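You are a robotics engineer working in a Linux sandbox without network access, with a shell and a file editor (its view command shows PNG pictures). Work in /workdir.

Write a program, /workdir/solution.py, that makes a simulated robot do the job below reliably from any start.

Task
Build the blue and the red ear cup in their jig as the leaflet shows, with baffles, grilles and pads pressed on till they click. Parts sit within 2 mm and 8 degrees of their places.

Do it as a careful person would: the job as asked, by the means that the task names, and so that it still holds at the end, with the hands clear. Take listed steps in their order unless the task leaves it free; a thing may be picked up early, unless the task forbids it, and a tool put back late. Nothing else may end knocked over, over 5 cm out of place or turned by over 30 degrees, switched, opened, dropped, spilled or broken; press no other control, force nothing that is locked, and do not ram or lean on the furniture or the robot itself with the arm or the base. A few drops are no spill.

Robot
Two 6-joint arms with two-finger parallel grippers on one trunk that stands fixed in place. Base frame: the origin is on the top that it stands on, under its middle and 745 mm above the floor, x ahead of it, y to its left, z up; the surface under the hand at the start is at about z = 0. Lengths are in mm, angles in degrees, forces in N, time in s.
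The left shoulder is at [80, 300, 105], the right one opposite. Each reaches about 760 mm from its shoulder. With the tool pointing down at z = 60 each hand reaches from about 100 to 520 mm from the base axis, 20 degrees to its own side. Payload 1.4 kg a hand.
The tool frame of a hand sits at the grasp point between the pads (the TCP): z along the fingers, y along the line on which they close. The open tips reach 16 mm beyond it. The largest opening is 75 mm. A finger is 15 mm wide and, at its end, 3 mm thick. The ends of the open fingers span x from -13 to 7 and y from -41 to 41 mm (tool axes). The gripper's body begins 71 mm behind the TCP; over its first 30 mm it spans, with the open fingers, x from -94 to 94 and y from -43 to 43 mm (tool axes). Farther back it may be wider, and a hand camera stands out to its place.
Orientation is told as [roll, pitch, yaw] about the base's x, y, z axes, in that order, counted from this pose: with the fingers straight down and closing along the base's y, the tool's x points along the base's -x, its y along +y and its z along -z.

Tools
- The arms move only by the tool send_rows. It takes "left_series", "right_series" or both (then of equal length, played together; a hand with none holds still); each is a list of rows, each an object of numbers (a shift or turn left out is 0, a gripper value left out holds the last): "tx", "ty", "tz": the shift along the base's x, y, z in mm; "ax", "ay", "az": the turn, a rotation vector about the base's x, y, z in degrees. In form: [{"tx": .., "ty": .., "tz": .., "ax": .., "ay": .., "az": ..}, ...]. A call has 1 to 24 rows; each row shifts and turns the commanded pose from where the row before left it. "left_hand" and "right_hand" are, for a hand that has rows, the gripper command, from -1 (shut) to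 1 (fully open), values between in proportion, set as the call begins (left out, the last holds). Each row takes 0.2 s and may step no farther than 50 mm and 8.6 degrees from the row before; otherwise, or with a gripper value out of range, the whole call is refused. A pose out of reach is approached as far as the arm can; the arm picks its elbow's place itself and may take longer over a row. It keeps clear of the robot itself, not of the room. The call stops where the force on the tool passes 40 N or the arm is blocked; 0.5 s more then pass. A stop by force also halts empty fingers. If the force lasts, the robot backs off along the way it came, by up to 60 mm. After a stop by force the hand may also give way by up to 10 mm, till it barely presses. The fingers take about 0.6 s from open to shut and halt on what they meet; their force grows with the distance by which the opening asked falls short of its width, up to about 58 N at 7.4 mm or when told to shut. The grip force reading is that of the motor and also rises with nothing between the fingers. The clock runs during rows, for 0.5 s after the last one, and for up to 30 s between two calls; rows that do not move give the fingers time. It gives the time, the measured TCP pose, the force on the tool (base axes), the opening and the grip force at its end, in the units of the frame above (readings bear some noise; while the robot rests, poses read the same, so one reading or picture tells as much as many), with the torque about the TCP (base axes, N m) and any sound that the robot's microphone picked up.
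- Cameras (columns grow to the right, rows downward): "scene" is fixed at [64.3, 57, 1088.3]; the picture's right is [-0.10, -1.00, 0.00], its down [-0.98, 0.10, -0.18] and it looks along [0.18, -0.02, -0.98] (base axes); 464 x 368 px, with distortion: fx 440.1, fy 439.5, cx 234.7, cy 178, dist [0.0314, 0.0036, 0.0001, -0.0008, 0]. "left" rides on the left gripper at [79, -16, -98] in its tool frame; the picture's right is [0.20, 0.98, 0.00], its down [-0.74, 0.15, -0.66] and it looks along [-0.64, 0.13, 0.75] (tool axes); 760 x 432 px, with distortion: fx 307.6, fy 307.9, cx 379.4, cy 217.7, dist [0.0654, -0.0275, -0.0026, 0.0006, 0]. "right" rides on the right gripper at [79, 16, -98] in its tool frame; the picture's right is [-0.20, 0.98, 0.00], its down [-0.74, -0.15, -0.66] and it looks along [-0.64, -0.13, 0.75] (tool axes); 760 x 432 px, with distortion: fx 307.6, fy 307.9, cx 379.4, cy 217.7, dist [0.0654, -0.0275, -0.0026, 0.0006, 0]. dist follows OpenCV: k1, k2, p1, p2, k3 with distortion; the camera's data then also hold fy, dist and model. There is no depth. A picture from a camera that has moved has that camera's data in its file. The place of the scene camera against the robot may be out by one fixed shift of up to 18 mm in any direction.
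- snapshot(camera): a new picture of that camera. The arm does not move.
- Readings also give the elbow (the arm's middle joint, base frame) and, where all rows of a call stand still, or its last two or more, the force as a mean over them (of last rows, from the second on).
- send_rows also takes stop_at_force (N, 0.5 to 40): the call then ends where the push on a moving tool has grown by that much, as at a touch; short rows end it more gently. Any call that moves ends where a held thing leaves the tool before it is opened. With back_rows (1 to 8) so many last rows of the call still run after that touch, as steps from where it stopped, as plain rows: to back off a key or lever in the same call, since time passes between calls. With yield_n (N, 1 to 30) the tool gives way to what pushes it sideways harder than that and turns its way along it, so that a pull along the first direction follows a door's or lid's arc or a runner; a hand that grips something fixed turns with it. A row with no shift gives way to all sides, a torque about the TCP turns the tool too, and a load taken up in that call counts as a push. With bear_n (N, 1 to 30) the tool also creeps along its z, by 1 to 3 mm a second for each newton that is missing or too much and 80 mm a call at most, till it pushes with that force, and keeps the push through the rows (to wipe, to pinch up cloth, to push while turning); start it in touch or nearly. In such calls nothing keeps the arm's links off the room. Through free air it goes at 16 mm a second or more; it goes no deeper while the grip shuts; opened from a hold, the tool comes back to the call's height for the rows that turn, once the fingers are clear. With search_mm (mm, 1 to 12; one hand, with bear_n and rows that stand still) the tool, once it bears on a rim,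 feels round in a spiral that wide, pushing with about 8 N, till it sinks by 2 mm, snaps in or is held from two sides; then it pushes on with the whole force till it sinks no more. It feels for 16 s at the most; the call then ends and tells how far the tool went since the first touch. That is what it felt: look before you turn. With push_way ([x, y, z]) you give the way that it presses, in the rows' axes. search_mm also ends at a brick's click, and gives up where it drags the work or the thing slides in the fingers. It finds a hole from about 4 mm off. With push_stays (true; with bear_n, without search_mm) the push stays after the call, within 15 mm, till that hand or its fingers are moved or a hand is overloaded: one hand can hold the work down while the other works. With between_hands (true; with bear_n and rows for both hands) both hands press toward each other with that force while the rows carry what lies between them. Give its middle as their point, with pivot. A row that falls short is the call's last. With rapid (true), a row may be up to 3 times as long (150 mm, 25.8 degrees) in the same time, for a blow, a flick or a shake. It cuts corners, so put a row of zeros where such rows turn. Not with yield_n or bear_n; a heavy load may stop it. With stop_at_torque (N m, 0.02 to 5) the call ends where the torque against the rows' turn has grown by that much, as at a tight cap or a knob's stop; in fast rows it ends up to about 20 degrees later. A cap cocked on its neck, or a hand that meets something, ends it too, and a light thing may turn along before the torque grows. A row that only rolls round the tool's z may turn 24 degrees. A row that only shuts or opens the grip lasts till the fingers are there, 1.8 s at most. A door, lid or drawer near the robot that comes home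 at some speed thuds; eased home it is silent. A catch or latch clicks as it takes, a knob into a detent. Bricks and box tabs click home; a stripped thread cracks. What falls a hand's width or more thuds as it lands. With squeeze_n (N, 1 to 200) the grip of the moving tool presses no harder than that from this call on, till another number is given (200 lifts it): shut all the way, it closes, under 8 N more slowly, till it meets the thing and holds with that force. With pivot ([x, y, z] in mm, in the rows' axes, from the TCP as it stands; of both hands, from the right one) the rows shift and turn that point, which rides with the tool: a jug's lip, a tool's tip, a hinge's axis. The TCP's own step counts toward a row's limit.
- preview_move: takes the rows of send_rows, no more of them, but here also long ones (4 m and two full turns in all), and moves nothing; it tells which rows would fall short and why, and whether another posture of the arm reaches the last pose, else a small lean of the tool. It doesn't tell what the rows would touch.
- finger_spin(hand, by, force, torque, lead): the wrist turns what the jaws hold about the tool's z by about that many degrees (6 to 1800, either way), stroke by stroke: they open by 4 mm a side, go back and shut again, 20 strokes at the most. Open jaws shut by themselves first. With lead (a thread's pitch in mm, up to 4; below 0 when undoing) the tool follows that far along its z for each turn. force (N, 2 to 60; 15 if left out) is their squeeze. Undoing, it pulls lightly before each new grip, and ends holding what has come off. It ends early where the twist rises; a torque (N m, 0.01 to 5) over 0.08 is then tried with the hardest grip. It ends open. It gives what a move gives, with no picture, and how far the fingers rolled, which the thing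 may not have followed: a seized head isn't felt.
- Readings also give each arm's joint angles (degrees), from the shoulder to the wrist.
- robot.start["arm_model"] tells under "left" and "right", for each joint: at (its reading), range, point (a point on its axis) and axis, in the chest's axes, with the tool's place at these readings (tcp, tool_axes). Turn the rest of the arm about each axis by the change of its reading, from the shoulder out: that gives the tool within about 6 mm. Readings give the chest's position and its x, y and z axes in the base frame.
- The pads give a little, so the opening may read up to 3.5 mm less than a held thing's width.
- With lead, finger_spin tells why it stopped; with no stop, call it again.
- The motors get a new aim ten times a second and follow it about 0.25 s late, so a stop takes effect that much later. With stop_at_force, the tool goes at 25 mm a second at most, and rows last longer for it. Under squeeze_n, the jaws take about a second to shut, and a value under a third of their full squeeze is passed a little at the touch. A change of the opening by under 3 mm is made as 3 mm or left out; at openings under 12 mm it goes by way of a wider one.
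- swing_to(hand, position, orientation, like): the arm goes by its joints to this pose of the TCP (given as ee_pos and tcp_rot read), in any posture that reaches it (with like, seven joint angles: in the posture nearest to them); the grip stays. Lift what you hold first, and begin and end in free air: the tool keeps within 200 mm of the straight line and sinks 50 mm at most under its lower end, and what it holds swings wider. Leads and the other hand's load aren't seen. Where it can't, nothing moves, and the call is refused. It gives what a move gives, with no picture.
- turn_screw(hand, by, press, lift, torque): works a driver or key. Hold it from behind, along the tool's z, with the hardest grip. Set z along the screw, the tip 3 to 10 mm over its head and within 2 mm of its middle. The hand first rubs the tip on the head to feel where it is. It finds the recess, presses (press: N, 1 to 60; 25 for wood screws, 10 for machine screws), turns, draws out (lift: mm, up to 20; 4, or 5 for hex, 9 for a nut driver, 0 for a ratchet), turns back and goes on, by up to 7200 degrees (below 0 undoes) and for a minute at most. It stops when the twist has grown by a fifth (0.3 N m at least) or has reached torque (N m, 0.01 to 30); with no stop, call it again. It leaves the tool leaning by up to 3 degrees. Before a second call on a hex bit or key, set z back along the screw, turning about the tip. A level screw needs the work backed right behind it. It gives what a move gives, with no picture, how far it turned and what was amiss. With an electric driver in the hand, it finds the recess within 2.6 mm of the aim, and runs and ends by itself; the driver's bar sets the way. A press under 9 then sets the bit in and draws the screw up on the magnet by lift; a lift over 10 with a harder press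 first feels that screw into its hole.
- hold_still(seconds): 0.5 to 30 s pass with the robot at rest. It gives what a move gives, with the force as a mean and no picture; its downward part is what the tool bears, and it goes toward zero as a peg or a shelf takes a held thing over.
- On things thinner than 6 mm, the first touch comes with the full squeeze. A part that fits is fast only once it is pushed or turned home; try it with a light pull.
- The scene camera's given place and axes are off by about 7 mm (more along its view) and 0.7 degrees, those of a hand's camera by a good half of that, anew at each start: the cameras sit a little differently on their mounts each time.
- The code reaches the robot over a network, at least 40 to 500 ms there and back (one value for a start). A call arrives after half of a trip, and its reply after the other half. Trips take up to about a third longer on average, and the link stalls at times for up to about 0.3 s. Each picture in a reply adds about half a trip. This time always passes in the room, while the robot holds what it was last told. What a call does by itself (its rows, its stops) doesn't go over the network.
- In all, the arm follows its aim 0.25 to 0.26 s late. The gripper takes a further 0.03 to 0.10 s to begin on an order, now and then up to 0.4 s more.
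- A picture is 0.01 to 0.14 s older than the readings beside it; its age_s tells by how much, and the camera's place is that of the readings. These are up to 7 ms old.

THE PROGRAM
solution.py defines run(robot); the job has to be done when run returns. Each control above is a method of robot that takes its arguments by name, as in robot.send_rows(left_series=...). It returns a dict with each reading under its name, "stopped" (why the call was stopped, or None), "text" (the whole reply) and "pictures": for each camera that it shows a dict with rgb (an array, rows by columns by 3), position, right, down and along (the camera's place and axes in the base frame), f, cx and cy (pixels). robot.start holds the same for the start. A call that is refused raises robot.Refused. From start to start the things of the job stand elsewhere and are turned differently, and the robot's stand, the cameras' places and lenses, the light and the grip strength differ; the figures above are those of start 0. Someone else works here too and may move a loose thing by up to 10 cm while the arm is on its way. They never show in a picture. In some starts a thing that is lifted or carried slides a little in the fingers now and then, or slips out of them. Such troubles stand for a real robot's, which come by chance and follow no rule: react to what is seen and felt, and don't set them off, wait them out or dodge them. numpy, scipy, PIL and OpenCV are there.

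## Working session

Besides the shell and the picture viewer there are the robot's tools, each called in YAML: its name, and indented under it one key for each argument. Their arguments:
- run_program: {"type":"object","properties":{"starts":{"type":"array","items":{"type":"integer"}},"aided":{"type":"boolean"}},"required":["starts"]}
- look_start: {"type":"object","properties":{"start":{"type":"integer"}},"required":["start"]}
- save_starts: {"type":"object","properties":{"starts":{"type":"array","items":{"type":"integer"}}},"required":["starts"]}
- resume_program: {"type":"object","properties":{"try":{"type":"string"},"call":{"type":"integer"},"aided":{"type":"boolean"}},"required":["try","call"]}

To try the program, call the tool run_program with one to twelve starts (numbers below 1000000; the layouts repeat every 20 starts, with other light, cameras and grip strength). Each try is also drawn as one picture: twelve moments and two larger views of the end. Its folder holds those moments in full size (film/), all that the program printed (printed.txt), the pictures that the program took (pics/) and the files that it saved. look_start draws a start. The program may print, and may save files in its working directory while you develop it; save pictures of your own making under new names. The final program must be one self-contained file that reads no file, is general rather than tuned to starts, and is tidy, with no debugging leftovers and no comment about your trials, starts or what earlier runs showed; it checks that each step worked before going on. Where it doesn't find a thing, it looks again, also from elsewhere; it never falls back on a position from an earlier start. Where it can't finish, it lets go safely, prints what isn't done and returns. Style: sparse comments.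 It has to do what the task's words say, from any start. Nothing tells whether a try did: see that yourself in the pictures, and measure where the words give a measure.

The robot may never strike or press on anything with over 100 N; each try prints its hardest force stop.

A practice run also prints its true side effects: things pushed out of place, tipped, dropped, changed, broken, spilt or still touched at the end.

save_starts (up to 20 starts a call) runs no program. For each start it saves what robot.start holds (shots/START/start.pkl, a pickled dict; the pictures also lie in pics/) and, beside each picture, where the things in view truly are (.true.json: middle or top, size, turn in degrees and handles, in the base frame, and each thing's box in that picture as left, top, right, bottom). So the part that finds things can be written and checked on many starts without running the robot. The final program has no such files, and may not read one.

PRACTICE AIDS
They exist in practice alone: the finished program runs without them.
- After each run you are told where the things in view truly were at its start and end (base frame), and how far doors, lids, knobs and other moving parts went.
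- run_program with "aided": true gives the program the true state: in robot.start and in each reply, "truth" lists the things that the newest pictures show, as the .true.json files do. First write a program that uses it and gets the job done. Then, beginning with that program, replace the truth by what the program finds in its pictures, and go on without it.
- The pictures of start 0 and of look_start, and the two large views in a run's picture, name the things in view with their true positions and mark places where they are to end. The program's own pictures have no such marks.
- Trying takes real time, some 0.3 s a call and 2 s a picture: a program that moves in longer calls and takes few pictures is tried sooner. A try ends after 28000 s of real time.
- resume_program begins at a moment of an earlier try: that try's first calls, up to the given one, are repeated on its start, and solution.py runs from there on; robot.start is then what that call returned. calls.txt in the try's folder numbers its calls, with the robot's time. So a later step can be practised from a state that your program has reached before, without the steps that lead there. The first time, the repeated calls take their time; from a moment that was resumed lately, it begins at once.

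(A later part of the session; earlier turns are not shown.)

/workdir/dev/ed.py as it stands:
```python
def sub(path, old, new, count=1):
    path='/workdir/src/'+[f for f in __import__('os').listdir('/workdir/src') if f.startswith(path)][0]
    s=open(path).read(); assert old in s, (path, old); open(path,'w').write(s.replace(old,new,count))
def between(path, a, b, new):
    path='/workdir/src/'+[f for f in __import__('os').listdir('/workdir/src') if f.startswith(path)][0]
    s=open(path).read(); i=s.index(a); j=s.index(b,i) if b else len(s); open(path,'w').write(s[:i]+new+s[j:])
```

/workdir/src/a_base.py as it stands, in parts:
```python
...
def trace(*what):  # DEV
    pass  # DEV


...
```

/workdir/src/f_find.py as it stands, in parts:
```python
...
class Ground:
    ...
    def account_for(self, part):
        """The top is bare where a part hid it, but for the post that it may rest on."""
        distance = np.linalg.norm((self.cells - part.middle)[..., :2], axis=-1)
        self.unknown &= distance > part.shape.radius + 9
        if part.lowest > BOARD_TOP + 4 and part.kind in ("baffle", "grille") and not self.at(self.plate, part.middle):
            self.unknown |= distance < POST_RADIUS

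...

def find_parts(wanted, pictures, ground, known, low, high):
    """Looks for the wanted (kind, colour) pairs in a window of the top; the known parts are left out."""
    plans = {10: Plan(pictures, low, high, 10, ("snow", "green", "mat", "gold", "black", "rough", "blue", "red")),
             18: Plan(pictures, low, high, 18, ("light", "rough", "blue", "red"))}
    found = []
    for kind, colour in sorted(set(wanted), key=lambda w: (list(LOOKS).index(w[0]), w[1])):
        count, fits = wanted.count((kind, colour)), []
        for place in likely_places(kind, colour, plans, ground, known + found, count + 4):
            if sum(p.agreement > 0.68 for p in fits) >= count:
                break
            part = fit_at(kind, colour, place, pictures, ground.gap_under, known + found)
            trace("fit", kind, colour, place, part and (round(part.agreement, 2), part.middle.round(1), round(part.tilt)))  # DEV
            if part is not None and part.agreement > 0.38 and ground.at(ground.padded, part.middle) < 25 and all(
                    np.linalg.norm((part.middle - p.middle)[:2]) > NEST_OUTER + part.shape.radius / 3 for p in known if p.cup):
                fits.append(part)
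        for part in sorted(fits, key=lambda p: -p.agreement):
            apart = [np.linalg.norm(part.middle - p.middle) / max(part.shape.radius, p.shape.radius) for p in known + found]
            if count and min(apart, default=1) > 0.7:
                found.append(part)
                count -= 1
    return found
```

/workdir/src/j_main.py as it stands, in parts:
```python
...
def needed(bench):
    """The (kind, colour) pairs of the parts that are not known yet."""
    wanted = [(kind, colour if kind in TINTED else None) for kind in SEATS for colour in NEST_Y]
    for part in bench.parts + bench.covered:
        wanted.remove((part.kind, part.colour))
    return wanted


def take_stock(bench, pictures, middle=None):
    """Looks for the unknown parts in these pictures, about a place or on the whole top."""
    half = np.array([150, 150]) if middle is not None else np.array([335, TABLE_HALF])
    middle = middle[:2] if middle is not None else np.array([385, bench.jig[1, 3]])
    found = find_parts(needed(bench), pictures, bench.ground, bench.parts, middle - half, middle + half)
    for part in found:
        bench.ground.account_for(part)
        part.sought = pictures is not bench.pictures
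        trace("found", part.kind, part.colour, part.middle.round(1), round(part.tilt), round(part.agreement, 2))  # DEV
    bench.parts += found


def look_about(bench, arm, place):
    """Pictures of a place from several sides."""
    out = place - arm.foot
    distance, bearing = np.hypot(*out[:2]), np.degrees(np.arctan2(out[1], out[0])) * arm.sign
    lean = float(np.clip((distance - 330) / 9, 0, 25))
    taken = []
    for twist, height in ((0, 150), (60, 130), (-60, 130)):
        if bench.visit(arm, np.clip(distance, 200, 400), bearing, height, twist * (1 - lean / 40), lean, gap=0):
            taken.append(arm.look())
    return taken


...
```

```bash
cd /workdir; cat src/i_handle.py
```

```text
# ---------------------------------------------------------------- taking and putting

# To feel the rim that guides a part: how far aside the part is set on it, and where on that side its edge touches.
FEELERS = {"lens": (4.0, 4.8), "board": (5.5, 1.5), "driver": (4.0, 10.0)}
# Where to try, in steps along and across the view, till a part drops in.
TRIES = [(0, 0), (0, 0), (-1, 0), (1, 0), (0, 0), (0, 1), (0, -1), (-2, 0), (2, 0), (0, 0), (-1, 1), (1, -1), (1, 1), (-1, -1)]
HOVER = 2.2
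# Parts that are let go just over their places, aimed so far along the view: held, they would shove the cup and turn the board in it.
DROPS = {"baffle": 0.2, "grille": 0.2, "pad": 0.5}
# Ways in which a part may have moved in the fingers: degrees about the grip, millimetres toward the tips and the camera.
SLIPS = [(0, 0, 0), (0, 4, 0), (-12, 0, 0), (12, 0, 0), (-25, 0, 0), (25, 0, 0), (0, 8, 0), (0, 0, 6), (0, 0, -6)]
# The opening of the fingers for pressing on a part.
PRESS_GAPS = {"shell": 50.5, "lens": 9, "board": 3, "baffle": 36, "driver": 26, "grille": 26, "pad": 41}
CLICKING = ("baffle", "grille", "pad")


def lose(bench, part):
    """Forgets a part that is not where it was believed to be; gives the trouble to raise."""
    if part in bench.parts:
        bench.parts.remove(part)
        bench.lost.append(part)
    return Trouble("a %s is not where it was" % part.kind)


def beside(bench, part):
    return [p for p in bench.parts if p is not part and np.linalg.norm((p.middle - part.middle)[:2]) < 85]


def sight(bench, picture, part, reaches, leeway, least=0.35):
    """Fits a part afresh to one picture; False if it is not seen there."""
    before = part.pose
    part.fit([picture], reaches, leeway, beside(bench, part), slack=0.01)
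    trace("sight", part, picture, step_between(before, part.pose))  # DEV
    if part.agreement < least:
        part.pose = before
    return part.agreement >= least


def best_sight(bench, picture, part, guesses):
    """Fits a part from several (favour, pose, reaches, leeway); keeps the best fit and tells how good it is."""
    fits = []
    for favour, part.pose, reaches, leeway in guesses:
        sight(bench, picture, part, reaches, leeway, 0)
        fits.append((part.agreement + favour, part.agreement, part.pose))
    score, part.agreement, part.pose = max(fits, key=lambda fit: fit[0])
    return score


def sight_closely(bench, picture, part):
    """Fits a part just before it is gripped; it may lie level after all, or nearer or farther than believed."""
    believed, ray = part.pose, part.middle - picture.pose[:3, 3]
    poses = [(up, believed) for up in (0, 3, -3)]
    if 3 < part.tilt < 20:
        poses += [(up, levelled(believed)) for up in (0, 3, -3, 6)]
    guesses = [(-0.03 * abs(up), shifted(pose, up * ray / ray[2]), (2, 1, 0.7), [2, 2, 1, 2, 2, 3]) for up, pose in poses]
    if best_sight(bench, picture, part, guesses) < 0.35:
        part.pose = believed
    if part.agreement < 0.15:
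        raise lose(bench, part)


def gripping(arm):
    return arm.held is not None and abs(arm.gap - arm.width + 1.5) < 4.5


def sight_held(bench, arm, picture, afresh=True):
    """Measures how the part sits in the fingers, afresh or only if it has slid; True if it has."""
    part = arm.held
    believed = part.pose = picture.tool @ arm.in_hand
    if not gripping(arm):
        raise Trouble("a %s has slipped" % part.kind)
    middle, ray = part.middle, unit(part.middle - picture.pose[:3, 3])
    sight(bench, picture, part, (2, 1, 0.7), [1, 1, 0.8, 0.7, 0.7, 2], 0.25)
    fits = [(max(part.agreement, 0.3) + 0.13, part.pose)]
    for swing, slide, nearer in SLIPS if part.agreement < 0.6 else SLIPS[:1]:
        part.pose = shifted(picture.tool, -nearer * ray) @ frame(turn(Y * swing), (TIP + slide) * Z) @ shifted(arm.in_hand, -TIP * Z)
        sight(bench, picture, part, (5, 3, 2, 1, 0.7), [3, 3, 3, 6, 6, 6], 0)
        fits.append((part.agreement - abs(swing) / 400 - (slide + abs(nearer)) / 80, part.pose))
    part.pose = max(fits, key=lambda f: f[0])[1]
    slid = (np.linalg.norm(np.cross(part.middle - middle, ray)) > 0.6 or abs((part.middle - middle) @ ray) > 4
            or np.linalg.norm(step_between(believed, part.pose)[3:]) > 2.5)
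    trace("slid" if slid else "held", step_between(arm.in_hand, inverse(picture.tool) @ part.pose).round(1), np.round([f[0] for f in fits], 2))  # DEV
    if afresh or slid:
        arm.in_hand = inverse(picture.tool) @ part.pose
    part.pose = picture.tool @ arm.in_hand
    return slid


def in_cup(bench, colour, kind):
    return next((p for p in bench.parts if p.cup == colour and p.kind == kind), None)


def seat_of(bench, colour, kind):
    return bench.jig @ frame(p=(0, NEST_Y[colour], SEATS[kind]))


def look_at_cup(bench, arm, colour, afresh=True):
    """A picture, with the arm's pose made to agree with the jig and the cup in it."""
    picture, shell = arm.look(), in_cup(bench, colour, "shell")

    def agree(change):
        arm.local = change @ arm.local
        picture.update()
        if arm.held:
            arm.held.pose = picture.tool @ arm.in_hand

    agree(np.eye(4))
    if afresh or not shell:
        near = [p for p in bench.parts if np.linalg.norm(p.middle - bench.jig[:3, 3]) < 150]
        seen, _, count, share = fit_jig(picture, bench.jig, (13, 9, 6, 4, 2, 2), [4, 4, 3, 0.7, 0.7, 0.7],
                                        lambda points: np.any([p.hides(picture, points) for p in near], 0))
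        trace("anchor", count, round(share, 2), step_between(bench.jig, seen).round(2))  # DEV
        if count >= 40 and share > 0.4:
            agree(bench.jig @ inverse(seen))
    if shell:
        seat = shell.pose
        if sight(bench, picture, shell, (2, 1, 0.7), [1, 1, 0.6 if afresh else 0.15] + [0.05] * 3, 0.3):
            agree(frame(p=(seat - shell.pose)[:3, 3]))
        shell.pose = seat
    return picture


def come_down(arm, target, across, along):
    """Lowers the hand to a pose without going beyond it; False if it does not get there."""
    for _ in range(2):
        arm.move(shifted(target, 3 * Z), pace=8, rest=1, care=1)
        worst = arm.settle(target, across=across, along=along)
        if worst < 2.7:
            break
    return worst < 5


def as_gripped(part, in_hand):
    """How a part comes to lie between the pads as they shut on it."""
    middle = frame(p=Z * (GRIPS[part.kind][1] + 2))
    held = in_hand @ middle
    R = held[:3, :3]
    if part.kind == "board":
        wall = R[:, np.argmax(np.abs(R[1, :2]))]
        R = turn_onto(wall, Y * np.sign(wall[1])) @ R
    else:
        R = turn_onto(R[:, 2], R[:, 2] * [1, 0, 1]) @ R
    return frame(R, held[:3, 3] * [1, 0, 1]) @ inverse(middle)


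def take(bench, part, move):
    arm, hold = move.arm, move.hold
    bench.park(bench.other(arm))
    tool = part.pose @ hold.tool
    bench.failed.append((part.kind, arm, tool))
    if not any(bench.go(arm, shifted(tool, way_out(tool) * up), move.opening) for up in (40, 32, 24)):
        raise Trouble("there is no clear way to a " + part.kind)
    picture = arm.look()
    if not sight(bench, picture, part, (4, 3, 2, 1), [5, 5, 1.5, 3, 3, 8], 0.35 if part.sought or part.kind == "grille" else 0.55):
        raise lose(bench, part)
    for other in beside(bench, part):
        if not other.cup:
            sight(bench, picture, other, (3, 2, 1), [4, 4, 1.5, 2, 2, 5], 0.5)
    tool = part.pose @ hold.tool
    arm.move(shifted(tool, way_out(tool) * (part.shape.height - GRIPS[part.kind][1] + 4.5)), pace=10, rest=2, care=1)
    sight_closely(bench, arm.look(), part)
    tool = part.pose @ hold.tool
    tips = apply(tool, finger_skin(move.opening))
    tool = shifted(tool, np.clip(1.2 - np.min(tips[:, 2] - bench.ground.at(bench.ground.level, tips)), 0, 2.5) * Z)
    if not come_down(arm, tool, *((1.2, 0.9) if part.kind in ("shell", "pad") else (0.8, 0.5))):
        raise Trouble("the fingers do not get down to a " + part.kind)
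    trace("miss", step_between(tool @ frame(p=TIP * Z), arm.pose @ frame(p=TIP * Z)).round(1))  # DEV
    before, arm.held, arm.width = arm.pose, part, hold.width
    arm.in_hand = as_gripped(part, inverse(before) @ part.pose)
    arm.fingers(0, squeeze_n=GRIPS[part.kind][2], rest=7)
    trace("gripped", part.kind, hold.width, arm.gap)  # DEV
    if gripping(arm) and np.linalg.norm((arm.pose - before)[:2, 3]) < 3.5:
        arm.move(shifted(arm.pose, 22 * Z), pace=8, rest=2)
    if (arm.pose - before)[2, 3] < 10:
        arm.held = None
        arm.fingers(move.opening, rest=4)
        raise Trouble("the fingers caught on something by a " + part.kind)
    sight_held(bench, arm, arm.look())
    bench.failed.pop()
    part.checked = False


def let_go(arm, up):
    """Stops leaning on the held part, opens and rises; opens wider if the fingers catch."""
    arm.send([arm.ease()] * 2)
    arm.held.pose = arm.pose @ arm.in_hand
    arm.held, low = None, arm.pose[2, 3]
    for wider in (LET_GO, 2 * LET_GO):
        if arm.pose[2, 3] < low + up / 3:
            arm.fingers(arm.width + wider, rest=4)
            arm.move(shifted(arm.pose, up * Z), pace=6, rest=2)


def carry(bench, arm, goal, heights=(28, 18)):
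    """Takes the held part to over a pose; False if there is no clear way."""
    return any(bench.go(arm, shifted(goal, up * Z) @ inverse(arm.in_hand)) for up in heights)


def set_down(bench, arm, goal):
    """Sets the held part down on the mat."""
    part = arm.held
    sight_held(bench, arm, arm.look())
    tool = inverse(arm.in_hand)
    come_down(arm, shifted(goal, (3 - lowest_of(goal, part, tool, arm.width)) * Z) @ tool, 2.0, 1.0)
    arm.sink(10)
    let_go(arm, 35)
    if part.tilt < 12:
        part.pose = levelled(part.pose, part.pose[:3, 3] * [1, 1, 0])
    if 12 < part.tilt < 172 or not sight(bench, arm.look(), part, (5, 3, 2, 1), [4, 4, 2, 8, 8, 8], 0.55):
        lose(bench, part)


def off_seat(bench, picture, part, colour):
    """How far the part is from its seat, across the line of sight: sideways and upward."""
    miss = part.pose[:3, 3] - seat_of(bench, colour, part.kind)[:3, 3] + (part.pose[:3, 2] - Z) * part.shape.height
    ray = unit(part.middle - picture.pose[:3, 3])
    sideways = unit(np.cross(ray, Z))
    upward = np.cross(sideways, ray)
    return np.array([miss @ sideways, miss @ upward / upward[2]])


def rests_well(bench, picture, part, colour):
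    sideways, upward = off_seat(bench, picture, part, colour)
    askew = angle_between(np.abs(part.pose[:3, 0] @ bench.jig[:3, :3]) * [1, 1, 0], Y) if part.kind == "board" else 0
    trace("rests", part.kind, (part.pose - seat_of(bench, colour, part.kind))[:3, 3].round(2), round(part.tilt, 1), round(sideways, 2), round(upward, 2), round(askew, 1))  # DEV
    return abs(sideways) < 1.6 and -2.5 < upward < MOUTHS[part.kind][2] + 0.6 and part.tilt < 3 + 45 / part.shape.radius and askew < 3


class Insertion:
    """Sets the held part, turned as R, into its place in the cup."""

    def __init__(self, bench, arm, colour, R):
        self.bench, self.arm, self.colour, self.part = bench, arm, colour, arm.held
        self.seat = frame(R, seat_of(bench, colour, self.part.kind)[:3, 3])
        self.mouth, self.engaged, _ = MOUTHS[self.part.kind]
        self.clear = max(self.mouth, SHAPES["shell"].height - SEATS[self.part.kind] if self.part.kind != "shell" else 0)
        self.ray, self.felt = None, False

    def tool(self, shift):
        return shifted(self.seat, shift) @ inverse(self.arm.in_hand)

    @property
    def height(self):
        return (self.arm.pose @ self.arm.in_hand - self.seat)[2, 3]

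    @property
    def ahead(self):
        return unit(self.ray * [1, 1, 0])

    def look(self, afresh=False):
        picture = look_at_cup(self.bench, self.arm, self.colour, afresh)
        if sight_held(self.bench, self.arm, picture, afresh):
            self.felt = False
        self.ray = unit(self.part.middle - picture.pose[:3, 3])
        return picture

    def hover(self, shift, across):
        target = self.tool(shift)
        if np.linalg.norm((target - self.arm.pose)[:3, 3]) > 3.5:
            self.arm.move(shifted(target, Z), pace=5, rest=1, care=1)
        self.arm.settle(target, self.arm.in_hand[:3, 3], across, 1.0, 1.2, 0.8 if self.part.kind == "board" else 3)

    def lift(self):
        self.arm.move(shifted(self.arm.pose, (self.mouth + HOVER - self.height) * Z), pace=3, rest=2)

    def check_hold(self):
        tool = self.tool((self.engaged + 1) * Z)
        if hand_cost(self.bench, tool, self.arm.width + LET_GO - 2, self.part) + lean_cost(tool) == np.inf:
            raise Trouble("a %s sits badly in the fingers" % self.part.kind)

    def approach(self):
        if not carry(self.bench, self.arm, self.seat, (self.clear + 22, self.clear + 14)):
            raise Trouble("there is no clear way to the %s cup" % self.colour)
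        self.look(True)
        self.check_hold()
        self.hover((self.clear + 5) * Z, 1.0)
        self.look(True)

    def feel(self):
        """Rests the part on the rim, whose height tells how far from the camera it is."""
        arm, (aside, radius) = self.arm, FEELERS[self.part.kind]
        side = min((way * unit(np.cross(self.ray, Z)) for way in (1, -1)),
                   key=lambda side: hand_cost(self.bench, self.tool(aside * side + self.mouth * Z), arm.width, self.part))
        self.hover(aside * side + (self.mouth + HOVER + 1) * Z, 0.8)
        arm.sink(HOVER + 7)
        self.look()
        edge = ring(1) @ self.part.pose[:3, :3].T
        above = self.height + np.min(radius * edge[edge @ side > 0.3, 2]) - self.mouth
        trace("felt", round(above, 2), round(self.part.tilt, 1), (self.part.pose - self.seat)[:3, 3].round(1), self.ray.round(2))  # DEV
        if abs(above) < 4.5 and (self.part.pose - self.seat)[:3, 3] @ side > 0.6 * aside:
            arm.in_hand = shifted(arm.in_hand, -above / self.ray[2] * self.ray @ arm.pose[:3, :3])
            self.felt = True
        self.lift()

    def line_up(self, offset, way):
        """Hovers where the part will meet the mouth at this offset, if it comes down this way."""
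        for attempt in range(7):
            self.hover(offset + self.mouth * Z - HOVER * way, 0.3)
            self.look()
            miss = (self.part.pose - self.seat)[:3, 3] + way * (self.height - self.mouth) - self.mouth * Z - offset
            trace("aim", offset.round(1), miss.round(2), round(self.height, 2), round(self.part.tilt, 1))  # DEV
            if np.linalg.norm(miss) < 0.4 + 0.06 * attempt and self.part.tilt < 2.5 + 0.5 * attempt:
                break

    def run(self):
        """Lets go of the part once it has dropped past the rim."""
        kind = self.part.kind
        self.approach()
        if kind in DROPS:
            self.line_up(DROPS[kind] * self.ahead, -Z)
            fall = self.height - self.engaged
            let_go(self.arm, self.clear + 16)
            self.part.pose = shifted(self.part.pose, -fall * Z)
            return
        for count, (along, across) in enumerate(TRIES):
            if kind in FEELERS and (not self.felt or count % 5 == 4):
                self.feel()
            self.line_up(0.6 * (along * self.ahead + across * np.cross(Z, self.ahead)), self.arm.drift(self.seat[:3, 3] + self.mouth * Z))
            if kind == "driver":
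                self.arm.sink(self.height - self.engaged + 0.3, step=1.1)
            else:
                self.arm.sink(self.height + 4)
            self.look()
            trace("sunk", self.part.kind, count, (self.part.pose - self.seat)[:3, 3].round(2), round(self.part.tilt, 1))  # DEV
            if self.height < self.engaged and np.linalg.norm((self.part.pose - self.seat)[:2, 3]) < 3:
                return let_go(self.arm, self.clear + 16)
            self.lift()
            self.check_hold()
        raise Trouble("a %s does not go into the %s cup" % (kind, self.colour))


def hand_over(bench, arm, colour, wanted):
    """Takes the empty hand over a cup, its fingers down and turned about as wanted; False if it can't."""
    place = seat_of(bench, colour, "shell")[:3, 3] + 68 * Z
    options = [(abs((heading - wanted + 90) % 180 - 90) / 15, frame(hand_axes(heading, 4), place))
               for _, heading in headings(arm, place)]
    tool = cheapest(options, lambda tool: posture_cost(bench, arm, tool, 0), lambda tool: robot_cost(bench, arm, tool))[1]
    return tool is not None and bench.go(arm, tool)


def seated(bench, arm, part, colour, votes):
    """Whether a part rests on its seat, by the votes of what was felt and of up to three views."""
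    seat, made_out = seat_of(bench, colour, part.kind)[:3, 3], part.clicked
    for view in range(3):
        if view and not hand_over(bench, arm, colour, arm.heading + 55):
            continue
        picture = look_at_cup(bench, arm, colour)
        believed, level = part.pose, levelled(part.pose, seat)
        guesses = [(0, pose, (4, 2, 1, 0.7), [2, 2, 2, 6, 6, 6]) for pose in (shifted(level, 2 * Z), believed)]
        if best_sight(bench, picture, part, [(0.1, level, (1.5, 1, 0.7), [0.6, 0.6, 1, 0.7, 0.7, 4])] + guesses) > 0.45:
            made_out = True
            votes += 1 if rests_well(bench, picture, part, colour) else -1
        else:
            part.pose = believed
        if abs(votes) > 1:
            break
    if not made_out:
        raise lose(bench, part)
    return votes > 0


def press(bench, arm, part, colour, forces):
    """Presses on a part in the cup with growing force, till it clicks."""
    seat = seat_of(bench, colour, part.kind)
    R = hand_axes(arm.heading)
    tool = frame(R, np.r_[seat[:2, 3], part.pose[2, 3] + part.shape.height] - TIP * R[:, 2])
    arm.move(shifted(tool, max((arm.pose - tool)[2, 3], 8) * Z), pace=8, gap=PRESS_GAPS[part.kind], rest=2)
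    before = arm.snaps
    come_down(arm, shifted(tool, (2.5 + part.tilt / 4) * Z), 0.8, 1.3)
    arm.sink(9)
    for force in forces:
        if arm.snaps > before or arm.force[2] > 36 or arm.bear(force):
            break
        trace("press", force, step_between(tool @ frame(p=TIP * Z), arm.pose @ frame(p=TIP * Z)).round(1), arm.force)  # DEV
    part.clicked |= arm.snaps > before and part.kind in CLICKING
    arm.bear(0, rows=3)
    arm.move(shifted(tool, 25 * Z), pace=8, rest=2)


def near_seat(bench, part, colour):
    miss = (part.pose - seat_of(bench, colour, part.kind))[:3, 3]
    return np.hypot(*miss[:2]) < 3 and abs(miss[2]) < 6 and part.tilt < 15


def send_home(bench, arm, part, colour, dropped_in):
    """Sees to it that a part that lies in the cup is home, and notes it."""
    seat, part.checked = seat_of(bench, colour, part.kind)[:3, 3], True
    home = seated(bench, arm, part, colour, int(dropped_in))

    def press_from(heading, forces):
        if heading is not None and hand_over(bench, arm, colour, heading):
            look_at_cup(bench, arm, colour)
        press(bench, arm, part, colour, forces)

    for forces in ((2, 4), (4, 8, 12)):
        if not home and near_seat(bench, part, colour):
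            # One finger is to meet the high side first.
            press_from(np.degrees(np.arctan2(part.pose[1, 2], part.pose[0, 2])) + 90 if part.tilt > 2 else None, forces)
            home = seated(bench, arm, part, colour, 0)
    if home and part.kind in CLICKING:
        for heading in (None, arm.heading + 70):
            if not part.clicked:
                press_from(heading, range(5, 41, 5))
        home = part.clicked and seated(bench, arm, part, colour, 2)
    if not home:
        part.pose = shifted(part.pose, max(seat[2] + 1 - part.pose[2, 3], 0) * Z)
        raise Trouble("a %s does not sit well in the %s cup" % (part.kind, colour))
    part.cup, part.pose = colour, levelled(part.pose, seat)
    if part.kind == "baffle":
        in_cup(bench, colour, "shell").shape = CLOSED_CUP
        bench.covered += [p for p in bench.parts if p.cup == colour and p.kind != "shell"]
        bench.parts = [p for p in bench.parts if p not in bench.covered]
```

```bash
cd /workdir; cp -r src /tmp/src_ctx13; cat dev/ed.py; cat dev/hook_slip.py; cat > /tmp/e1.py <<'EOF'
from ed import *
sub('f', '''def find_parts(wanted, pictures, ground, known, low, high):''', '''def find_parts(wanted, pictures, ground, known, low, high, least):''')
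sub('f', '''part.agreement > 0.38 and ground.at''', '''part.agreement > least and ground.at''')
between('j', 'def take_stock(', 'def look_about(', '''def take_stock(bench, pictures, least, middle=None):
    """Looks for the unknown parts in these pictures, about a place or on the whole top."""
    half = np.array([150, 150]) if middle is not None else np.array([335, TABLE_HALF])
    middle = middle[:2] if middle is not None else np.array([385, bench.jig[1, 3]])
    found = find_parts(needed(bench), pictures, bench.ground, bench.parts, middle - half, middle + half, least)
    for part in found:
        bench.ground.account_for(part)
        part.sought = pictures is not bench.pictures
        trace("found", part.kind, part.colour, part.middle.round(1), round(part.tilt), round(part.agreement, 2))  # DEV
    bench.parts += found


''')
EOF
sed -n 1,40p dev/ed.py
```

```text
def sub(path, old, new, count=1):
    path='/workdir/src/'+[f for f in __import__('os').listdir('/workdir/src') if f.startswith(path)][0]
    s=open(path).read(); assert old in s, (path, old); open(path,'w').write(s.replace(old,new,count))
def between(path, a, b, new):
    path='/workdir/src/'+[f for f in __import__('os').listdir('/workdir/src') if f.startswith(path)][0]
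    s=open(path).read(); i=s.index(a); j=s.index(b,i) if b else len(s); open(path,'w').write(s[:i]+new+s[j:])
import numpy as np, os
seed=int(os.getcwd().split('start')[-1]); rng=np.random.default_rng(seed)
rec.most=40; rec.cap=6000
plan={k:(int(rng.integers(1,3)),str(rng.choice(['lift','lift','carry','hover','hover']))) for k in m.SEATS if rng.random()<.45}
rec('SLIPPLAN',plan)
count={}; state=dict(held=None,moves=0); real=robot.send_rows
def send_rows(**k):
    b=getattr(rec,'bench',None); side='left' if 'left_series' in k else 'right'; arm=b and b.arms[side=='right']; rows=k[side+'_series']
    if arm and arm.held:
        if state['held'] is not arm.held: state.update(held=arm.held,moves=0); count[arm.held.kind]=count.get(arm.held.kind,0)+1
        length=sum(np.linalg.norm([r['tx'],r['ty'],r['tz']]) for r in rows); kind=arm.held.kind
        if length>10: state['moves']+=1
        if kind in plan and plan[kind][0]==count[kind] and length>10:
            when=plan[kind][1]; near=np.linalg.norm((arm.pose-b.jig)[:2,3])<70 and state['moves']>2
            if (when=='lift' and state['moves']==1) or (when=='carry' and state['moves']==2) or (when=='hover' and near):
                del plan[kind]; n=int(rng.integers(1,max(len(rows)-2,2))) if when=='carry' else len(rows)-2
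                real(**dict(k,**{side+'_series':rows[:n]}))
                real(**{side+'_series':rows[n:n+2],side+'_hand':min(1,2*(arm.gap+8)/75-1)})
                r=real(**{side+'_series':[dict(tx=0)],side+'_hand':-1})
                rec('FAKESLIP',kind,when,r[side+'_ee_pos'])
                r['stopped']='stopped in row 1: the held thing left the tool'
                return r
    elif arm: state['held']=None
    return real(**k)
robot.send_rows=send_rows
def sub(path, old, new, count=1):
    path='/workdir/src/'+[f for f in __import__('os').listdir('/workdir/src') if f.startswith(path)][0]
    s=open(path).read(); assert old in s, (path, old); open(path,'w').write(s.replace(old,new,count))
def between(path, a, b, new):
    path='/workdir/src/'+[f for f in __import__('os').listdir('/workdir/src') if f.startswith(path)][0]
    s=open(path).read(); i=s.index(a); j=s.index(b,i) if b else len(s); open(path,'w').write(s[:i]+new+s[j:])
```

```bash
cd /workdir; cat src/e_parts.py src/h_grasp.py
```

```text
# ---------------------------------------------------------------- the parts

MATERIALS = [None, "tint", "white", "green", "gold", "black", "grey", "mirror", "pale"]


def likeness(material, colour):
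    """How well white-balanced colours suit a material, from 0 to 1."""
    total = colour.sum(-1) + 15
    r, g, b = np.moveaxis(colour, -1, 0) / total
    if material == "light":
        return np.log(total + 15)
    if material == "mirror":
        return np.full(total.shape, 0.7)
    if material == "blue":
        return ramp(b - r, 0.08, 0.22) * ramp(b - g, 0.0, 0.08)
    if material == "red":
        return ramp(r - g, 0.15, 0.3)
    if material == "gold":
        return ramp(g - b, 0.08, 0.14) * ramp(r - g, -0.02, 0.02) * ramp(g - r, -0.25, -0.18)
    if material == "green":
        return ramp(g - r, 0.08, 0.16) * ramp(g - b, 0.135, 0.19)
    if material == "mat":
        return ramp(g - r, 0.05, 0.1) * ramp(g - b, 0.02, 0.06)
    if material == "wood":
        return ramp(g - b, 0.03, 0.05) * (r > g) * (r - g < 0.07) * (g - b < 0.11) * ramp(total, 170, 230)
    if material == "snow":
        return likeness("white", colour) * (1 - likeness("wood", colour))
    neutral = 1 - ramp(np.ptp([r, g, b], axis=0), 0.07, 0.17)
    if material == "pale":
        return np.maximum(neutral * ramp(total, -60, 220), 0.7 * ramp(np.maximum(r, b) - g, 0.02, 0.06))
    if material == "black":
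        return neutral * (1 - ramp(total, 170, 300))
    return neutral * (1 if material == "shaded" else ramp(total, 110, 220))


class Shape:
    """A turned part. Its profile runs round the solid part, outward along the bottom: (r, z, material, sharp)."""

    CELL = 0.1

    def __init__(self, profile, block=None):
        self.corners = np.array([p[:2] for p in profile], float)
        self.radius, self.height = self.corners[:, 0].max(), max(self.corners[:, 1].max(), block[2][1] if block else 0)
        self.faces = np.roll(self.corners, -1, 0) - self.corners
        self.normals = unit(self.faces[:, ::-1] * [1, -1])
        self.block = block
        cells = np.stack(np.meshgrid(np.arange(0, self.radius + 1, self.CELL), np.arange(-1, self.height + 1, self.CELL)), -1)
        offsets = cells[:, :, None] - self.corners
        along = np.clip(np.sum(offsets * self.faces, -1) / np.sum(self.faces ** 2, -1), 0, 1)
        nearest = np.argmin(np.linalg.norm(offsets - along[..., None] * self.faces, axis=-1), -1)
        solid = np.zeros(cells.shape[:2], np.uint8)
        cv2.fillPoly(solid, [np.int32((self.corners + [0, 1]) / self.CELL)], 1)
        self.section = solid * np.uint8([MATERIALS.index(p[2]) for p in profile])[nearest]
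        self.distances = self.CELL * cv2.distanceTransform(np.pad(1 - solid, ((120, 120), (0, 120)), constant_values=1), cv2.DIST_L2, 5)
        rims = []
        for i, (r, z, _, sharp) in enumerate(profile):
            if r > 0 and sharp >= 0:
                out = ring(1, 0, int(np.clip(2.4 * r, 20, 60)))
                sides = [out * n[0] + Z * n[1] for n in self.normals[[i - 1, i]]]
                rims.append(np.c_[out * r + Z * z, np.cross(Z, out), *sides, np.full(len(out), sharp)])
        if block:
            rims += list(self.block_rims())
        self.rims = np.vstack(rims)

    def block_rims(self):
        long, short, (low, high), wall = self.block
        for inset, way in ((0, 1), (wall, -1)):
            corners = np.array([[1, 1, 0], [-1, 1, 0], [-1, -1, 0], [1, -1, 0], [1, 1, 0]]) * [long - inset, short - inset, 0]
            for a, b in zip(corners, corners[1:]):
                out = np.cross(unit(b - a), Z)
                edges = [(a + high * Z, b + high * Z, Z, way * out, 1)]
                if way > 0:
                    edges += [(a + low * Z, b + low * Z, Z, out, 1), (b + low * Z, b + high * Z, out, unit(b - a), 0)]
                for first, last, one, other, sharp in edges:
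                    points, ways = spread([first, last], [int(np.linalg.norm(last - first) / 1.6)], 0.1)
                    yield np.c_[points, ways, np.tile(np.r_[one, other, sharp], (len(points), 1))]

    def material_at(self, points):
        x, y, z = np.moveaxis(points, -1, 0)
        rows, columns = self.section.shape
        found = self.section[np.clip((z + 1) / self.CELL + 0.5, 0, rows - 1).astype(int),
                             np.minimum(np.hypot(x, y) / self.CELL + 0.5, columns - 1).astype(int)]
        if self.block:
            long, short, (low, high), _ = self.block
            found[(np.abs(x) < long) & (np.abs(y) < short) & (z > low) & (z < high)] = MATERIALS.index("white")
        return found

    def distance(self, points):
        """How far points lie from the part, up to about 12 mm."""
        x, y, z = np.moveaxis(points, -1, 0)
        rows, columns = self.distances.shape
        found = self.distances[np.clip((z + 13) / self.CELL + 0.5, 0, rows - 1).astype(int),
                               np.minimum(np.hypot(x, y) / self.CELL + 0.5, columns - 1).astype(int)]
        if self.block:
            long, short, (low, high), _ = self.block
            found = np.minimum(found, np.linalg.norm(np.maximum(
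                np.abs(points - Z * (low + high) / 2) - [long, short, (high - low) / 2], 0), axis=-1))
        return found

    def cast(self, eye, points):
        """The material that rays from the eye through these points meet, and how far before the points."""
        rays = unit(points - eye)
        size = np.hypot(self.radius, self.height / 2)
        lengths = (rays @ (Z * self.height / 2 - eye))[:, None] + np.arange(-size, size, 0.6)
        met = self.material_at(np.float32(eye) + np.float32(rays)[:, None] * np.float32(lengths)[..., None])
        first = np.arange(len(rays)), np.argmax(met > 0, 1)
        return met[first], np.where(met[first] > 0, np.linalg.norm(points - eye, axis=1) - lengths[first], -np.inf)

    def edges(self, eye):
        """Points and directions of the edges seen from the eye, with the material on either side."""
        points, ways, one, other, sharp = np.split(self.rims, [3, 6, 9, 12], 1)
        facing = [np.sum((eye - points) * n, 1) > 0 for n in (one, other)]
        chosen = (facing[0] != facing[1]) | (facing[0] & (sharp[:, 0] > 0))
        points, ways = [points[chosen]], [ways[chosen]]
        for corner, face, (out, up) in zip(self.corners, self.faces, self.normals):
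            cosine = (out * corner[0] - up * (eye[2] - corner[1])) / (out * np.hypot(*eye[:2]) + 1e-9)
            if abs(cosine) < 1 and out > 0.2:
                count = int(np.linalg.norm(face) / 1.5)
                for side in (1, -1):
                    R = turn(Z * np.degrees(np.arctan2(eye[1], eye[0]) + side * np.arccos(cosine)))[:, ::2]
                    points.append((corner + (np.arange(count)[:, None] + 0.5) / max(count, 1) * face) @ R.T)
                    ways.append(np.tile(R @ unit(face), (count, 1)))
        points, ways = np.vstack(points), np.vstack(ways)
        across = unit(np.cross(ways, points - eye))
        materials, before = self.cast(eye, np.vstack([points - 0.4 * across, points + 0.4 * across]))
        seen = before.reshape(2, -1).max(0) < 5
        return points[seen], across[seen], materials.reshape(2, -1).T[seen]


def profile_of(material, *corners):
    return [(c[0], c[1], c[3] if len(c) > 3 else material, c[2] if len(c) > 2 else 0) for c in corners]


SHAPES = {
    "shell": Shape(profile_of("tint", (6.25, 0), (23.3, 0, 1), (26.3, 4.9), (27.4, 7.6), (28, 17), (28, 24.2, 1), (25.2, 24.2, 1),
                              (25.2, 16), (24.4, 8), (22.1, 2.5), (6.25, 2.5))),
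    "lens": Shape(profile_of("white", (0, 0), (4.9, 0, 1), (5.8, 1), (5.8, 3), (9.1, 3, 1, "pale"), (9.1, 11, 1), (3.7, 11, 1),
                             (2.8, 10.1, 1), (2.8, 5), (0, 5))),
    "board": Shape(profile_of("green", (0, 0, 0, "white"), (1.5, 0, 0, "white"), (2.5, 1.2, 0, "white"), (2.5, 4.9, -1), (15, 4.9),
                              (15, 6), (0, 6)), block=(6.7, 4.7, (6.0, 14.0), 1.4)),
    "baffle": Shape(profile_of("tint", (10.4, 0), (23.8, 0), (25, 1), (25, 3.9, -1), (28, 3.9), (28, 8), (10.4, 8, 1))),
    "driver": Shape(profile_of("black", (0, 0), (10, 0), (10, 7, -1), (20, 7), (20, 11.5), (18.3, 12.1, 1, "gold"), (0, 12.1))),
    "grille": Shape(profile_of("grey", (20.9, 0, 0, "mirror"), (22.5, 0, 0, "mirror"), (22.5, 6.8, 1), (21.9, 7.5), (0, 7.5), (0, 6.3), (20.9, 6.3, -1))),
    "pad": Shape(profile_of("black", (22.5, 0), (28.2, 0), (29, 3.8), (29, 10), (28.1, 12.2), (26.1, 14.8), (21.8, 17), (18.7, 15.7),
                            (15.7, 12.4), (15.4, 8.2), (22.5, 7.5, -1))),
}
TINTED = ("shell", "baffle")
CLOSED_CUP = Shape(profile_of("tint", (0, 0), (23.3, 0), (26.3, 4.9), (27.4, 7.6), (28, 17), (28, 28.3, 1), (10.4, 28.3, 1), (10.4, 20), (0, 20)))


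class Part:
    def __init__(self, kind, colour, pose):
        self.kind, self.colour, self.pose, self.shape = kind, colour, pose, SHAPES[kind]
        self.agreement, self.cup = 0.0, None
        self.clicked = self.checked = self.sought = False
        self.shunts = 0

    @property
    def middle(self):
        return apply(self.pose, Z * self.shape.height / 2)

    @property
    def lowest(self):
        return apply(self.pose, self.shape.rims[:, :3])[:, 2].min()

    @property
    def tilt(self):
        return angle_between(self.pose[:3, 2], Z)

    def suits(self, materials, colours):
        fits = np.ones(colours.shape[:-1], np.float32)
        for code in np.unique(materials[materials > 0]):
            name = self.colour if MATERIALS[code] == "tint" else MATERIALS[code]
            seen = colours[materials == code]
            at_least = 0.6 * likeness("shaded", seen) if name in ("white", "grey") else 0.3 * (self.kind in ("driver", "shell"))
            fits[materials == code] = at_least + (1 - at_least) * likeness(name, seen)
        return fits

    def hides(self, picture, points):
        to_part = inverse(self.pose)
        return self.shape.cast(apply(to_part, picture.pose[:3, 3]), apply(to_part, points))[1] > 1

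    def match(self, picture, pose, reach, others=()):
        """Finds the part's edges in a picture: points, pixels per mm of their shift, misses in pixels, quality."""
        points, across, materials = self.shape.edges(apply(inverse(pose), picture.pose[:3, 3]))
        world, across = apply(pose, points), across @ pose[:3, :3].T
        pixels = picture.project(world)
        shown = picture.shows(pixels)
        for other in others:
            shown[shown] = ~other.hides(picture, world[shown])
        if shown.sum() < 8:
            return np.zeros((0, 8))
        points, world, across, materials, pixels = (a[shown] for a in (points, world, across, materials, pixels))
        ways = unit(picture.project(world + 0.1 * np.cross(across, unit(world - picture.pose[:3, 3]))) - pixels)
        shift = (picture.project(world + 0.1 * across) - pixels) * 10
        normals = ways[:, ::-1] * [-1, 1]
        scale = np.sum(normals * shift, 1)
        normals *= np.sign(scale)[:, None]
        steps, colour, change = picture.across_edges(pixels, normals, reach, self.kind == "grille")
        trust = 1
        for side, way in ((0, 1), (1, -1)):
            beside, own = np.roll(colour, 3 * way, 1), materials[:, side]
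            unlike = 1 - 0.7 * self.suits(materials[:, 1 - side], beside)
            trust = trust * (0.03 + np.where(own[:, None] > 0, self.suits(own, beside), unlike))
        strength = np.linalg.norm(change, axis=-1) / np.sqrt(colour.sum(-1) + 60)
        offset, strength = best_edges(steps, strength, trust)
        return np.c_[points, across * np.abs(scale)[:, None] @ pose[:3, :3], -offset, ramp(strength, 0.08, 0.4)]

    def fit(self, pictures, reaches, leeway, others=(), slack=1.0):
        """Fits the pose to the edges in these pictures, each of which may be out by about the slack."""
        guess, count = self.pose, len(pictures)
        stiffness = np.diag(1 / np.r_[leeway, [slack] * 3 * count] ** 2)
        self.shifts = np.zeros((count, 3))
        for reach in reaches:
            rows, edges = [], []
            for i, picture in enumerate(pictures):
                found = self.match(picture, shifted(self.pose, self.shifts[i]), max(reach * picture.scale_at(self.middle), 1.6), others)
                slopes = found[:, 3:6] @ self.pose[:3, :3].T
                levers = apply(self.pose, found[:, :3]) - self.middle
                rows.append(np.c_[slopes, np.radians(np.cross(levers, slopes)), np.kron(np.eye(count)[i], slopes)])
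                edges.append(found[:, 6:])
            J, (miss, quality) = np.vstack(rows), np.vstack(edges).T
            if len(miss) < 20:
                self.agreement = 0.0
                return self
            scale = np.maximum(reach / 2.5 * np.linalg.norm(J[:, :3], axis=1), 0.6)
            centre = frame(p=Z * self.shape.height / 2)
            away = np.r_[step_between(guess @ centre, self.pose @ centre), self.shifts.ravel()]
            change = np.zeros(len(away))
            for _ in range(4):
                weight = quality / (1 + ((miss + J @ change) / scale) ** 2) ** 2 / (2 * scale) ** 2
                information = J.T @ (J * weight[:, None]) + stiffness
                change = -np.linalg.solve(information, J.T @ (weight * miss) + stiffness @ away)
            self.pose = nudged(self.pose @ centre, change[:6]) @ inverse(centre)
            self.shifts += change[6:].reshape(-1, 3)
        self.agreement = np.mean(quality * (np.abs(miss + J @ change) < 0.9))
        return self


# ---------------------------------------------------------------- choosing grasps

# Width of the gripped wall, height of the fingertips on the part, squeeze, and the lean that suits the cup.
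GRIPS = {"shell": (56, 10, 20, 4), "lens": (18, 3.0, 30, 17), "board": (9, 7.8, 30, 4), "baffle": (56, 1.1, 20, 4),
         "driver": (40, 6.2, 30, 4), "grille": (45, -0.5, 30, 4), "pad": (58, 2, 6, 4)}
# Height of each part's underside over the jig's plate, in the order of the leaflet.
SEATS = {"shell": 0.6, "lens": 0.2, "board": 6.3, "baffle": 20.9, "driver": 21.9, "grille": 28.9, "pad": 28.9}
# Heights over its seat: at which a part meets the rim that guides it, at which it may be let go, and the most at which it then rests.
MOUTHS = {"shell": (4.0, 1.8, 1.0), "lens": (2.9, 1.5, 1.0), "board": (4.9, 2.4, 1.0), "baffle": (3.9, 2.7, 2.4),
          "driver": (7.0, 5.8, 1.0), "grille": (5.0, 3.4, 2.4), "pad": (7.5, 4.8, 4.6)}
LEANS = (-30, -22, -14, -6, 0, 4, 9, 13, 17, 22, 28, 34, 40)
LET_GO = 6.0
NEST_ROOM = 45.0
# What is left to do for a lens that is let go at a tilt: up to 108 degrees it falls on its side, beyond that on its face.
TILT_COSTS = ([0, 20, 45, 55, 60, 108, 112, 172, 177], [0, 1, 5, 8, 12, 12, 50, 50, 35])


class Hold:
    """A way to hold a part: the tool's pose in the part's frame."""

    def __init__(self, kind, azimuth, lean, rise=0.0):
        self.azimuth, self.lean, self.rise = azimuth, lean, rise
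        self.width, tips = GRIPS[kind][:2]
        if kind == "board" and azimuth % 180:
            self.width = 13
        R, slant = hand_axes(azimuth, lean), (lean + 90) % 180 - 90
        along = 3.5 * np.clip(slant / 25, -1, 1)
        anchor, corner = [along, 0, TIP], (6.3 - abs(along)) * abs(np.sin(np.radians(slant)))
        if abs(lean) < 50:
            height = tips + rise + corner
        elif abs(lean) > 130:
            height = SHAPES[kind].height - 1.5 - rise - corner
        else:
            anchor, height = [0, 0, TIP - 5 + rise], SHAPES[kind].height * 0.64
        self.tool = frame(R, Z * height - R @ anchor)


def way_out(tool):
    """The steepest way up that keeps the fingers in their planes."""
    return unit(Z - tool[2, 1] * tool[:3, 1])


def hand_cost(bench, tool, gap, part, width=None):
    """How tight it is for the hand to come down to this pose, and to shut to this width; infinite where there is no room."""
    ground, tips, body = bench.ground, apply(tool, finger_skin(gap)), apply(tool, hand_skin(gap))
    swept = np.vstack([tips] + [apply(tool, finger_skin(less)) for less in np.arange(width or gap, gap, 4)])
    if np.min(swept[:, 2] - ground.at(ground.fixed, swept)) < 0.7 or not bench.bulk_clears(body, [part], True):
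        return np.inf
    room = bench.room_at(np.vstack([swept] + [tips + way_out(tool) * up for up in (4, 9, 15)]), [part])
    if room < 1.0:
        return np.inf
    beside = tips[:, None] + ring(3, 0, 4)
    on_step = np.mean(beside[..., 2] < ground.at(ground.fixed, beside))
    on_post = np.mean(ground.at(ground.unknown, beside) & (beside[..., 2] < POST_TOP + 1))
    return 6 / min(room, 10) - 0.6 + 3 * ramp(on_step, 0, 0.02) + 4 * ramp(on_post, 0, 0.05) + 5 * (not bench.bulk_clears(body, [part]))


def robot_cost(bench, arm, tool, gap=0.0):
    """Infinite unless the robot lets the hand come down to this pose, with some millimetres to spare."""
    if room_from_robot(bench, arm, tool) > 160:
        return 0.0
    bench.park(bench.other(arm))
    arm.widen(gap)
    angles, inward = bench.reach(arm, tool)[0], unit((arm.foot - tool[:3, 3]) * [1, 1, 0])
    above = bench.raised(arm, angles, 100)
    for spare, cost in ((3, np.inf), (9, 3.0)):
        aims = [arm.angles + t * (above - arm.angles) for t in (0.25, 0.5, 0.75, 1)]
        for up in np.linspace(40, 0, 4):
            over = arm.nearest(shifted(tool, way_out(tool) * up + spare * inward), angles)
            aims += [over + [side, 0, 0, 0, 0, 0] + arm.lead[k] * [0, 1, 1, 1, 0, 0] for side, k in ((1, 0), (1, 1), (-1, 1), (-1, 0))]
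        if not arm.allowed(aims):
            return cost
    return 0.0


def room_from_robot(bench, arm, tool):
    hand = apply(tool, [[0, 0, 0], [79, 0, -104], [-94, 0, -85]])[:, :2]
    return min(np.linalg.norm(hand - place[:2], axis=1).min() for place in (arm.foot, bench.other(arm).foot, 0 * Z))


def posture_cost(bench, arm, tool, rise=25):
    """How awkward this pose is for the arm; infinite where it, or the pose so far over it, is out of reach."""
    apart = room_from_robot(bench, arm, tool)
    angles, margin = bench.reach(arm, tool) if apart > 70 else (None, 0)
    if margin < 2.5 or bench.reach(arm, shifted(tool, rise * Z), angles)[1] < 2.5 or not bench.bulk_clears(arm_skin(arm, angles)):
        return np.inf
    return (6 / margin + 0.6 * (angles[5] / 90) ** 2 + 3 * ramp(angles[2], 135, 165) + 5 * ramp(-angles[2], -57, -27)
            + 3 * ramp(-apart, -150, -70))


def lean_cost(tool):
    lean, roll = np.degrees(np.arcsin(np.clip([-tool[2, 0], tool[2, 1]], -1, 1)))
    if tool[2, 2] > -0.7 or not -35 < lean < 42 or abs(roll) > 32:
        return np.inf
    return ((lean - 3) / 24) ** 2 + (roll / 14) ** 2


def cheapest(options, *stages):
    """The best of these (cost, option) pairs; each stage adds a cost, and is asked only where that may matter."""
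    heap = [(cost, i, 0, cost, option) for i, (cost, option) in enumerate(options) if cost < np.inf]
    heapq.heapify(heap)
    while heap:
        _, i, done, cost, option = heapq.heappop(heap)
        if done == len(stages):
            return cost, option
        cost += stages[done](option)
        if cost < np.inf:
            heapq.heappush(heap, (cost - 0.1 * (done + 1), i, done + 1, cost, option))
    return np.inf, None


def headings(arm, place, step=20):
    out = place - arm.foot
    return [(twist, np.degrees(np.arctan2(out[1], out[0])) + twist) for twist in range(-100, 101, step)]


def failure_cost(bench, part, arm, tool):
    """What speaks against a pose, from the attempts that failed there."""
    steps = [step_between(pose, tool) for kind, other, pose in bench.failed if other is arm and kind == part.kind]
    return sum(1 + 2 * (np.linalg.norm(step[3:]) < 25) for step in steps if np.linalg.norm(step[:2]) < 25)


def righting_cost(bench, arm, part, pose):
    """For a lens that falls on its side from this pose: how hard it will be to take it so that it can be stood up."""
    if abs(pose[2, 2]) > 0.5:
        return 0.0
    centre = frame(p=Z * part.shape.height / 2)
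    R = turn_onto(pose[:3, 2], pose[:3, 2] * [1, 1, 0]) @ pose[:3, :3]
    fallen = frame(R, np.r_[(pose @ centre)[:2, 3], part.shape.radius]) @ inverse(centre)
    holds = [Hold(part.kind, np.degrees(np.arctan2(R[2, 1], R[2, 0])) + side, lean) for side in (0, 180) for lean in (56, -50)]
    return min(20, cheapest([(0, fallen @ hold.tool) for hold in holds], lean_cost, lambda tool: posture_cost(bench, arm, tool),
                            lambda tool: hand_cost(bench, tool, holds[0].width + 14, part))[0])


def way_down(bench, arm, part, hold, poses):
    """The cheapest of these (cost, pose of the part) for letting go of it with this hold."""
    return cheapest([(cost + lean_cost(pose @ hold.tool) + failure_cost(bench, part, arm, pose @ hold.tool), pose) for cost, pose in poses],
                    lambda pose: hand_cost(bench, pose @ hold.tool, hold.width + LET_GO, part),
                    lambda pose: posture_cost(bench, arm, pose @ hold.tool, 45 if part.kind in ("lens", "board") else 30),
                    lambda pose: righting_cost(bench, arm, part, pose),
                    lambda pose: robot_cost(bench, arm, pose @ hold.tool, hold.width + LET_GO))


def seat_poses(arm, part, hold, seat):
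    seat, distance = shifted(seat, MOUTHS[part.kind][1] * Z), arm.distance_to(seat[:3, 3])
    cost = ((hold.lean - GRIPS[part.kind][3]) / 11) ** 2 + 6 * ramp(distance, 410, 510)
    if abs(hold.lean) > 41 or distance > 510:
        return []
    if part.kind == "board":
        return [(cost, seat @ frame(turn(Z * yaw))) for yaw in (90, -90)]
    return [(cost + abs(twist) / 400, frame(turn(Z * (heading - hold.azimuth)), seat[:3, 3]))
            for twist, heading in headings(arm, seat[:3, 3])]


def free_spots(bench, part, arms):
    """Places on the bare mat that these arms reach well, with their costs."""
    ground, radius = bench.ground, part.shape.radius
    places = ground.cells * [1, 1, 0]
    room = distance_transform_edt(~ground.unknown & (ground.fixed == 0)) * CELL
    for other in bench.parts:
        if other is not part:
            room = np.minimum(room, np.linalg.norm((places - other.middle)[..., :2], axis=-1) - other.shape.radius)
    cost = np.where(room > radius + 8, 3 * ramp(radius + 30 - room, 0, 22), np.inf)
    if part.tilt > 60:
        cost += 8 * ramp(-room, -120, -20)
    for arm in arms:
        cost += ((np.linalg.norm(places - arm.foot, axis=-1) - 310) / 120) ** 4 + 3 * ramp(-places[..., 0], -150, -90)
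    for middle in NEST_Y.values():
        cost[np.linalg.norm((places - apply(bench.jig, middle * Y))[..., :2], axis=-1) < NEST_ROOM + radius + 8] = np.inf
    spots = []
    while len(spots) < 5 and cost.min() < 25:
        index = np.unravel_index(np.argmin(cost), cost.shape)
        spots.append((cost[index], places[index]))
        cost[np.linalg.norm(places - places[index], axis=-1) < 45] = np.inf
    return spots


def lowest_of(pose, part, tool, width):
    """The lowest point of a part and the fingers that hold it, the tool given in its frame."""
    return apply(pose, np.vstack([part.shape.rims[:, :3], apply(tool, finger_skin(width + LET_GO))]))[:, 2].min()


def spot_poses(arm, part, hold, spots, most_tilt):
    """Ways to set a part down: as nearly upright as the hand can lean, or else upside down."""
    poses, turned_over = [], (hold.lean + 360) % 360 - 180
    for lean in {np.clip(hold.lean, *ends) for ends in ((-34, 41), (-22, 30))} | {np.clip(turned_over, -34, 41)}:
        lying = Part(part.kind, None, frame(hand_axes(0, lean) @ hold.tool[:3, :3].T))
        if lying.tilt < most_tilt:
            lying.pose[:3, 3] = Z - np.r_[lying.middle[:2], lowest_of(lying.pose, part, hold.tool, hold.width)]
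            poses += [(cost + abs(twist) / 400 + np.interp(lying.tilt, *TILT_COSTS), frame(turn(Z * heading), spot) @ lying.pose)
                      for cost, spot in spots for twist, heading in headings(arm, spot, 33)]
    return poses


class Move:
    """A plan to carry a part: with which arm and hold, how wide to open, and where to put it."""

    def __init__(self, arm, hold, tool):
        self.arm, self.hold, self.tool = arm, hold, tool
        self.opening = self.goal = None


def holds_of(part):
    if part.kind == "board":
        azimuths = range(0, 360, 90)
    else:
        up = part.pose[2, :3]
        azimuths = np.arange(0, 360, 15) + (np.degrees(np.arctan2(up[1], up[0])) if part.tilt > 5 else 0)
    leans = LEANS + (tuple(range(50, 181, 6)) + tuple(range(-50, -181, -6)) if part.kind == "lens" else ())
    return [Hold(part.kind, azimuth, lean, rise) for lean in leans for azimuth in azimuths for rise in (0, 1.9, 3.8)]


def plan_move(bench, part, goals):
    """The cost and the plan of the best way to take a part to one of goals(arm, hold)."""
    moves, downs = [], {}
    arms = [arm for arm in bench.arms if arm.distance_to(part.middle) < 660]
    lying = shifted(part.pose, np.clip(-bench.ground.gap_under(part), 0, 3.5) * Z)
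    for hold in holds_of(part):
        tool = lying @ hold.tool
        moves += [(lean_cost(tool) + 0.8 * hold.rise + failure_cost(bench, part, arm, tool), Move(arm, hold, tool)) for arm in arms]

    def putting(move):
        arm, hold = move.arm, move.hold
        key = (arm, hold.lean, hold.rise, hold.azimuth * (part.kind == "board"))
        if key not in downs:
            downs[key] = way_down(bench, arm, part, hold, goals(arm, hold)) + (hold,)
        cost, goal, first = downs[key]
        if goal is not None:
            move.goal = goal @ first.tool @ inverse(hold.tool)
        return cost

    def room(move):
        width = move.hold.width
        cost, move.opening = cheapest([(0, width + 14), (0.8, width + 9), (2.5, width + 5)],
                                      lambda gap: hand_cost(bench, move.tool, gap, part, width))
        return cost

    return cheapest(moves, lambda move: posture_cost(bench, move.arm, move.tool), room, putting,
                    lambda move: robot_cost(bench, move.arm, move.tool, move.opening))
```

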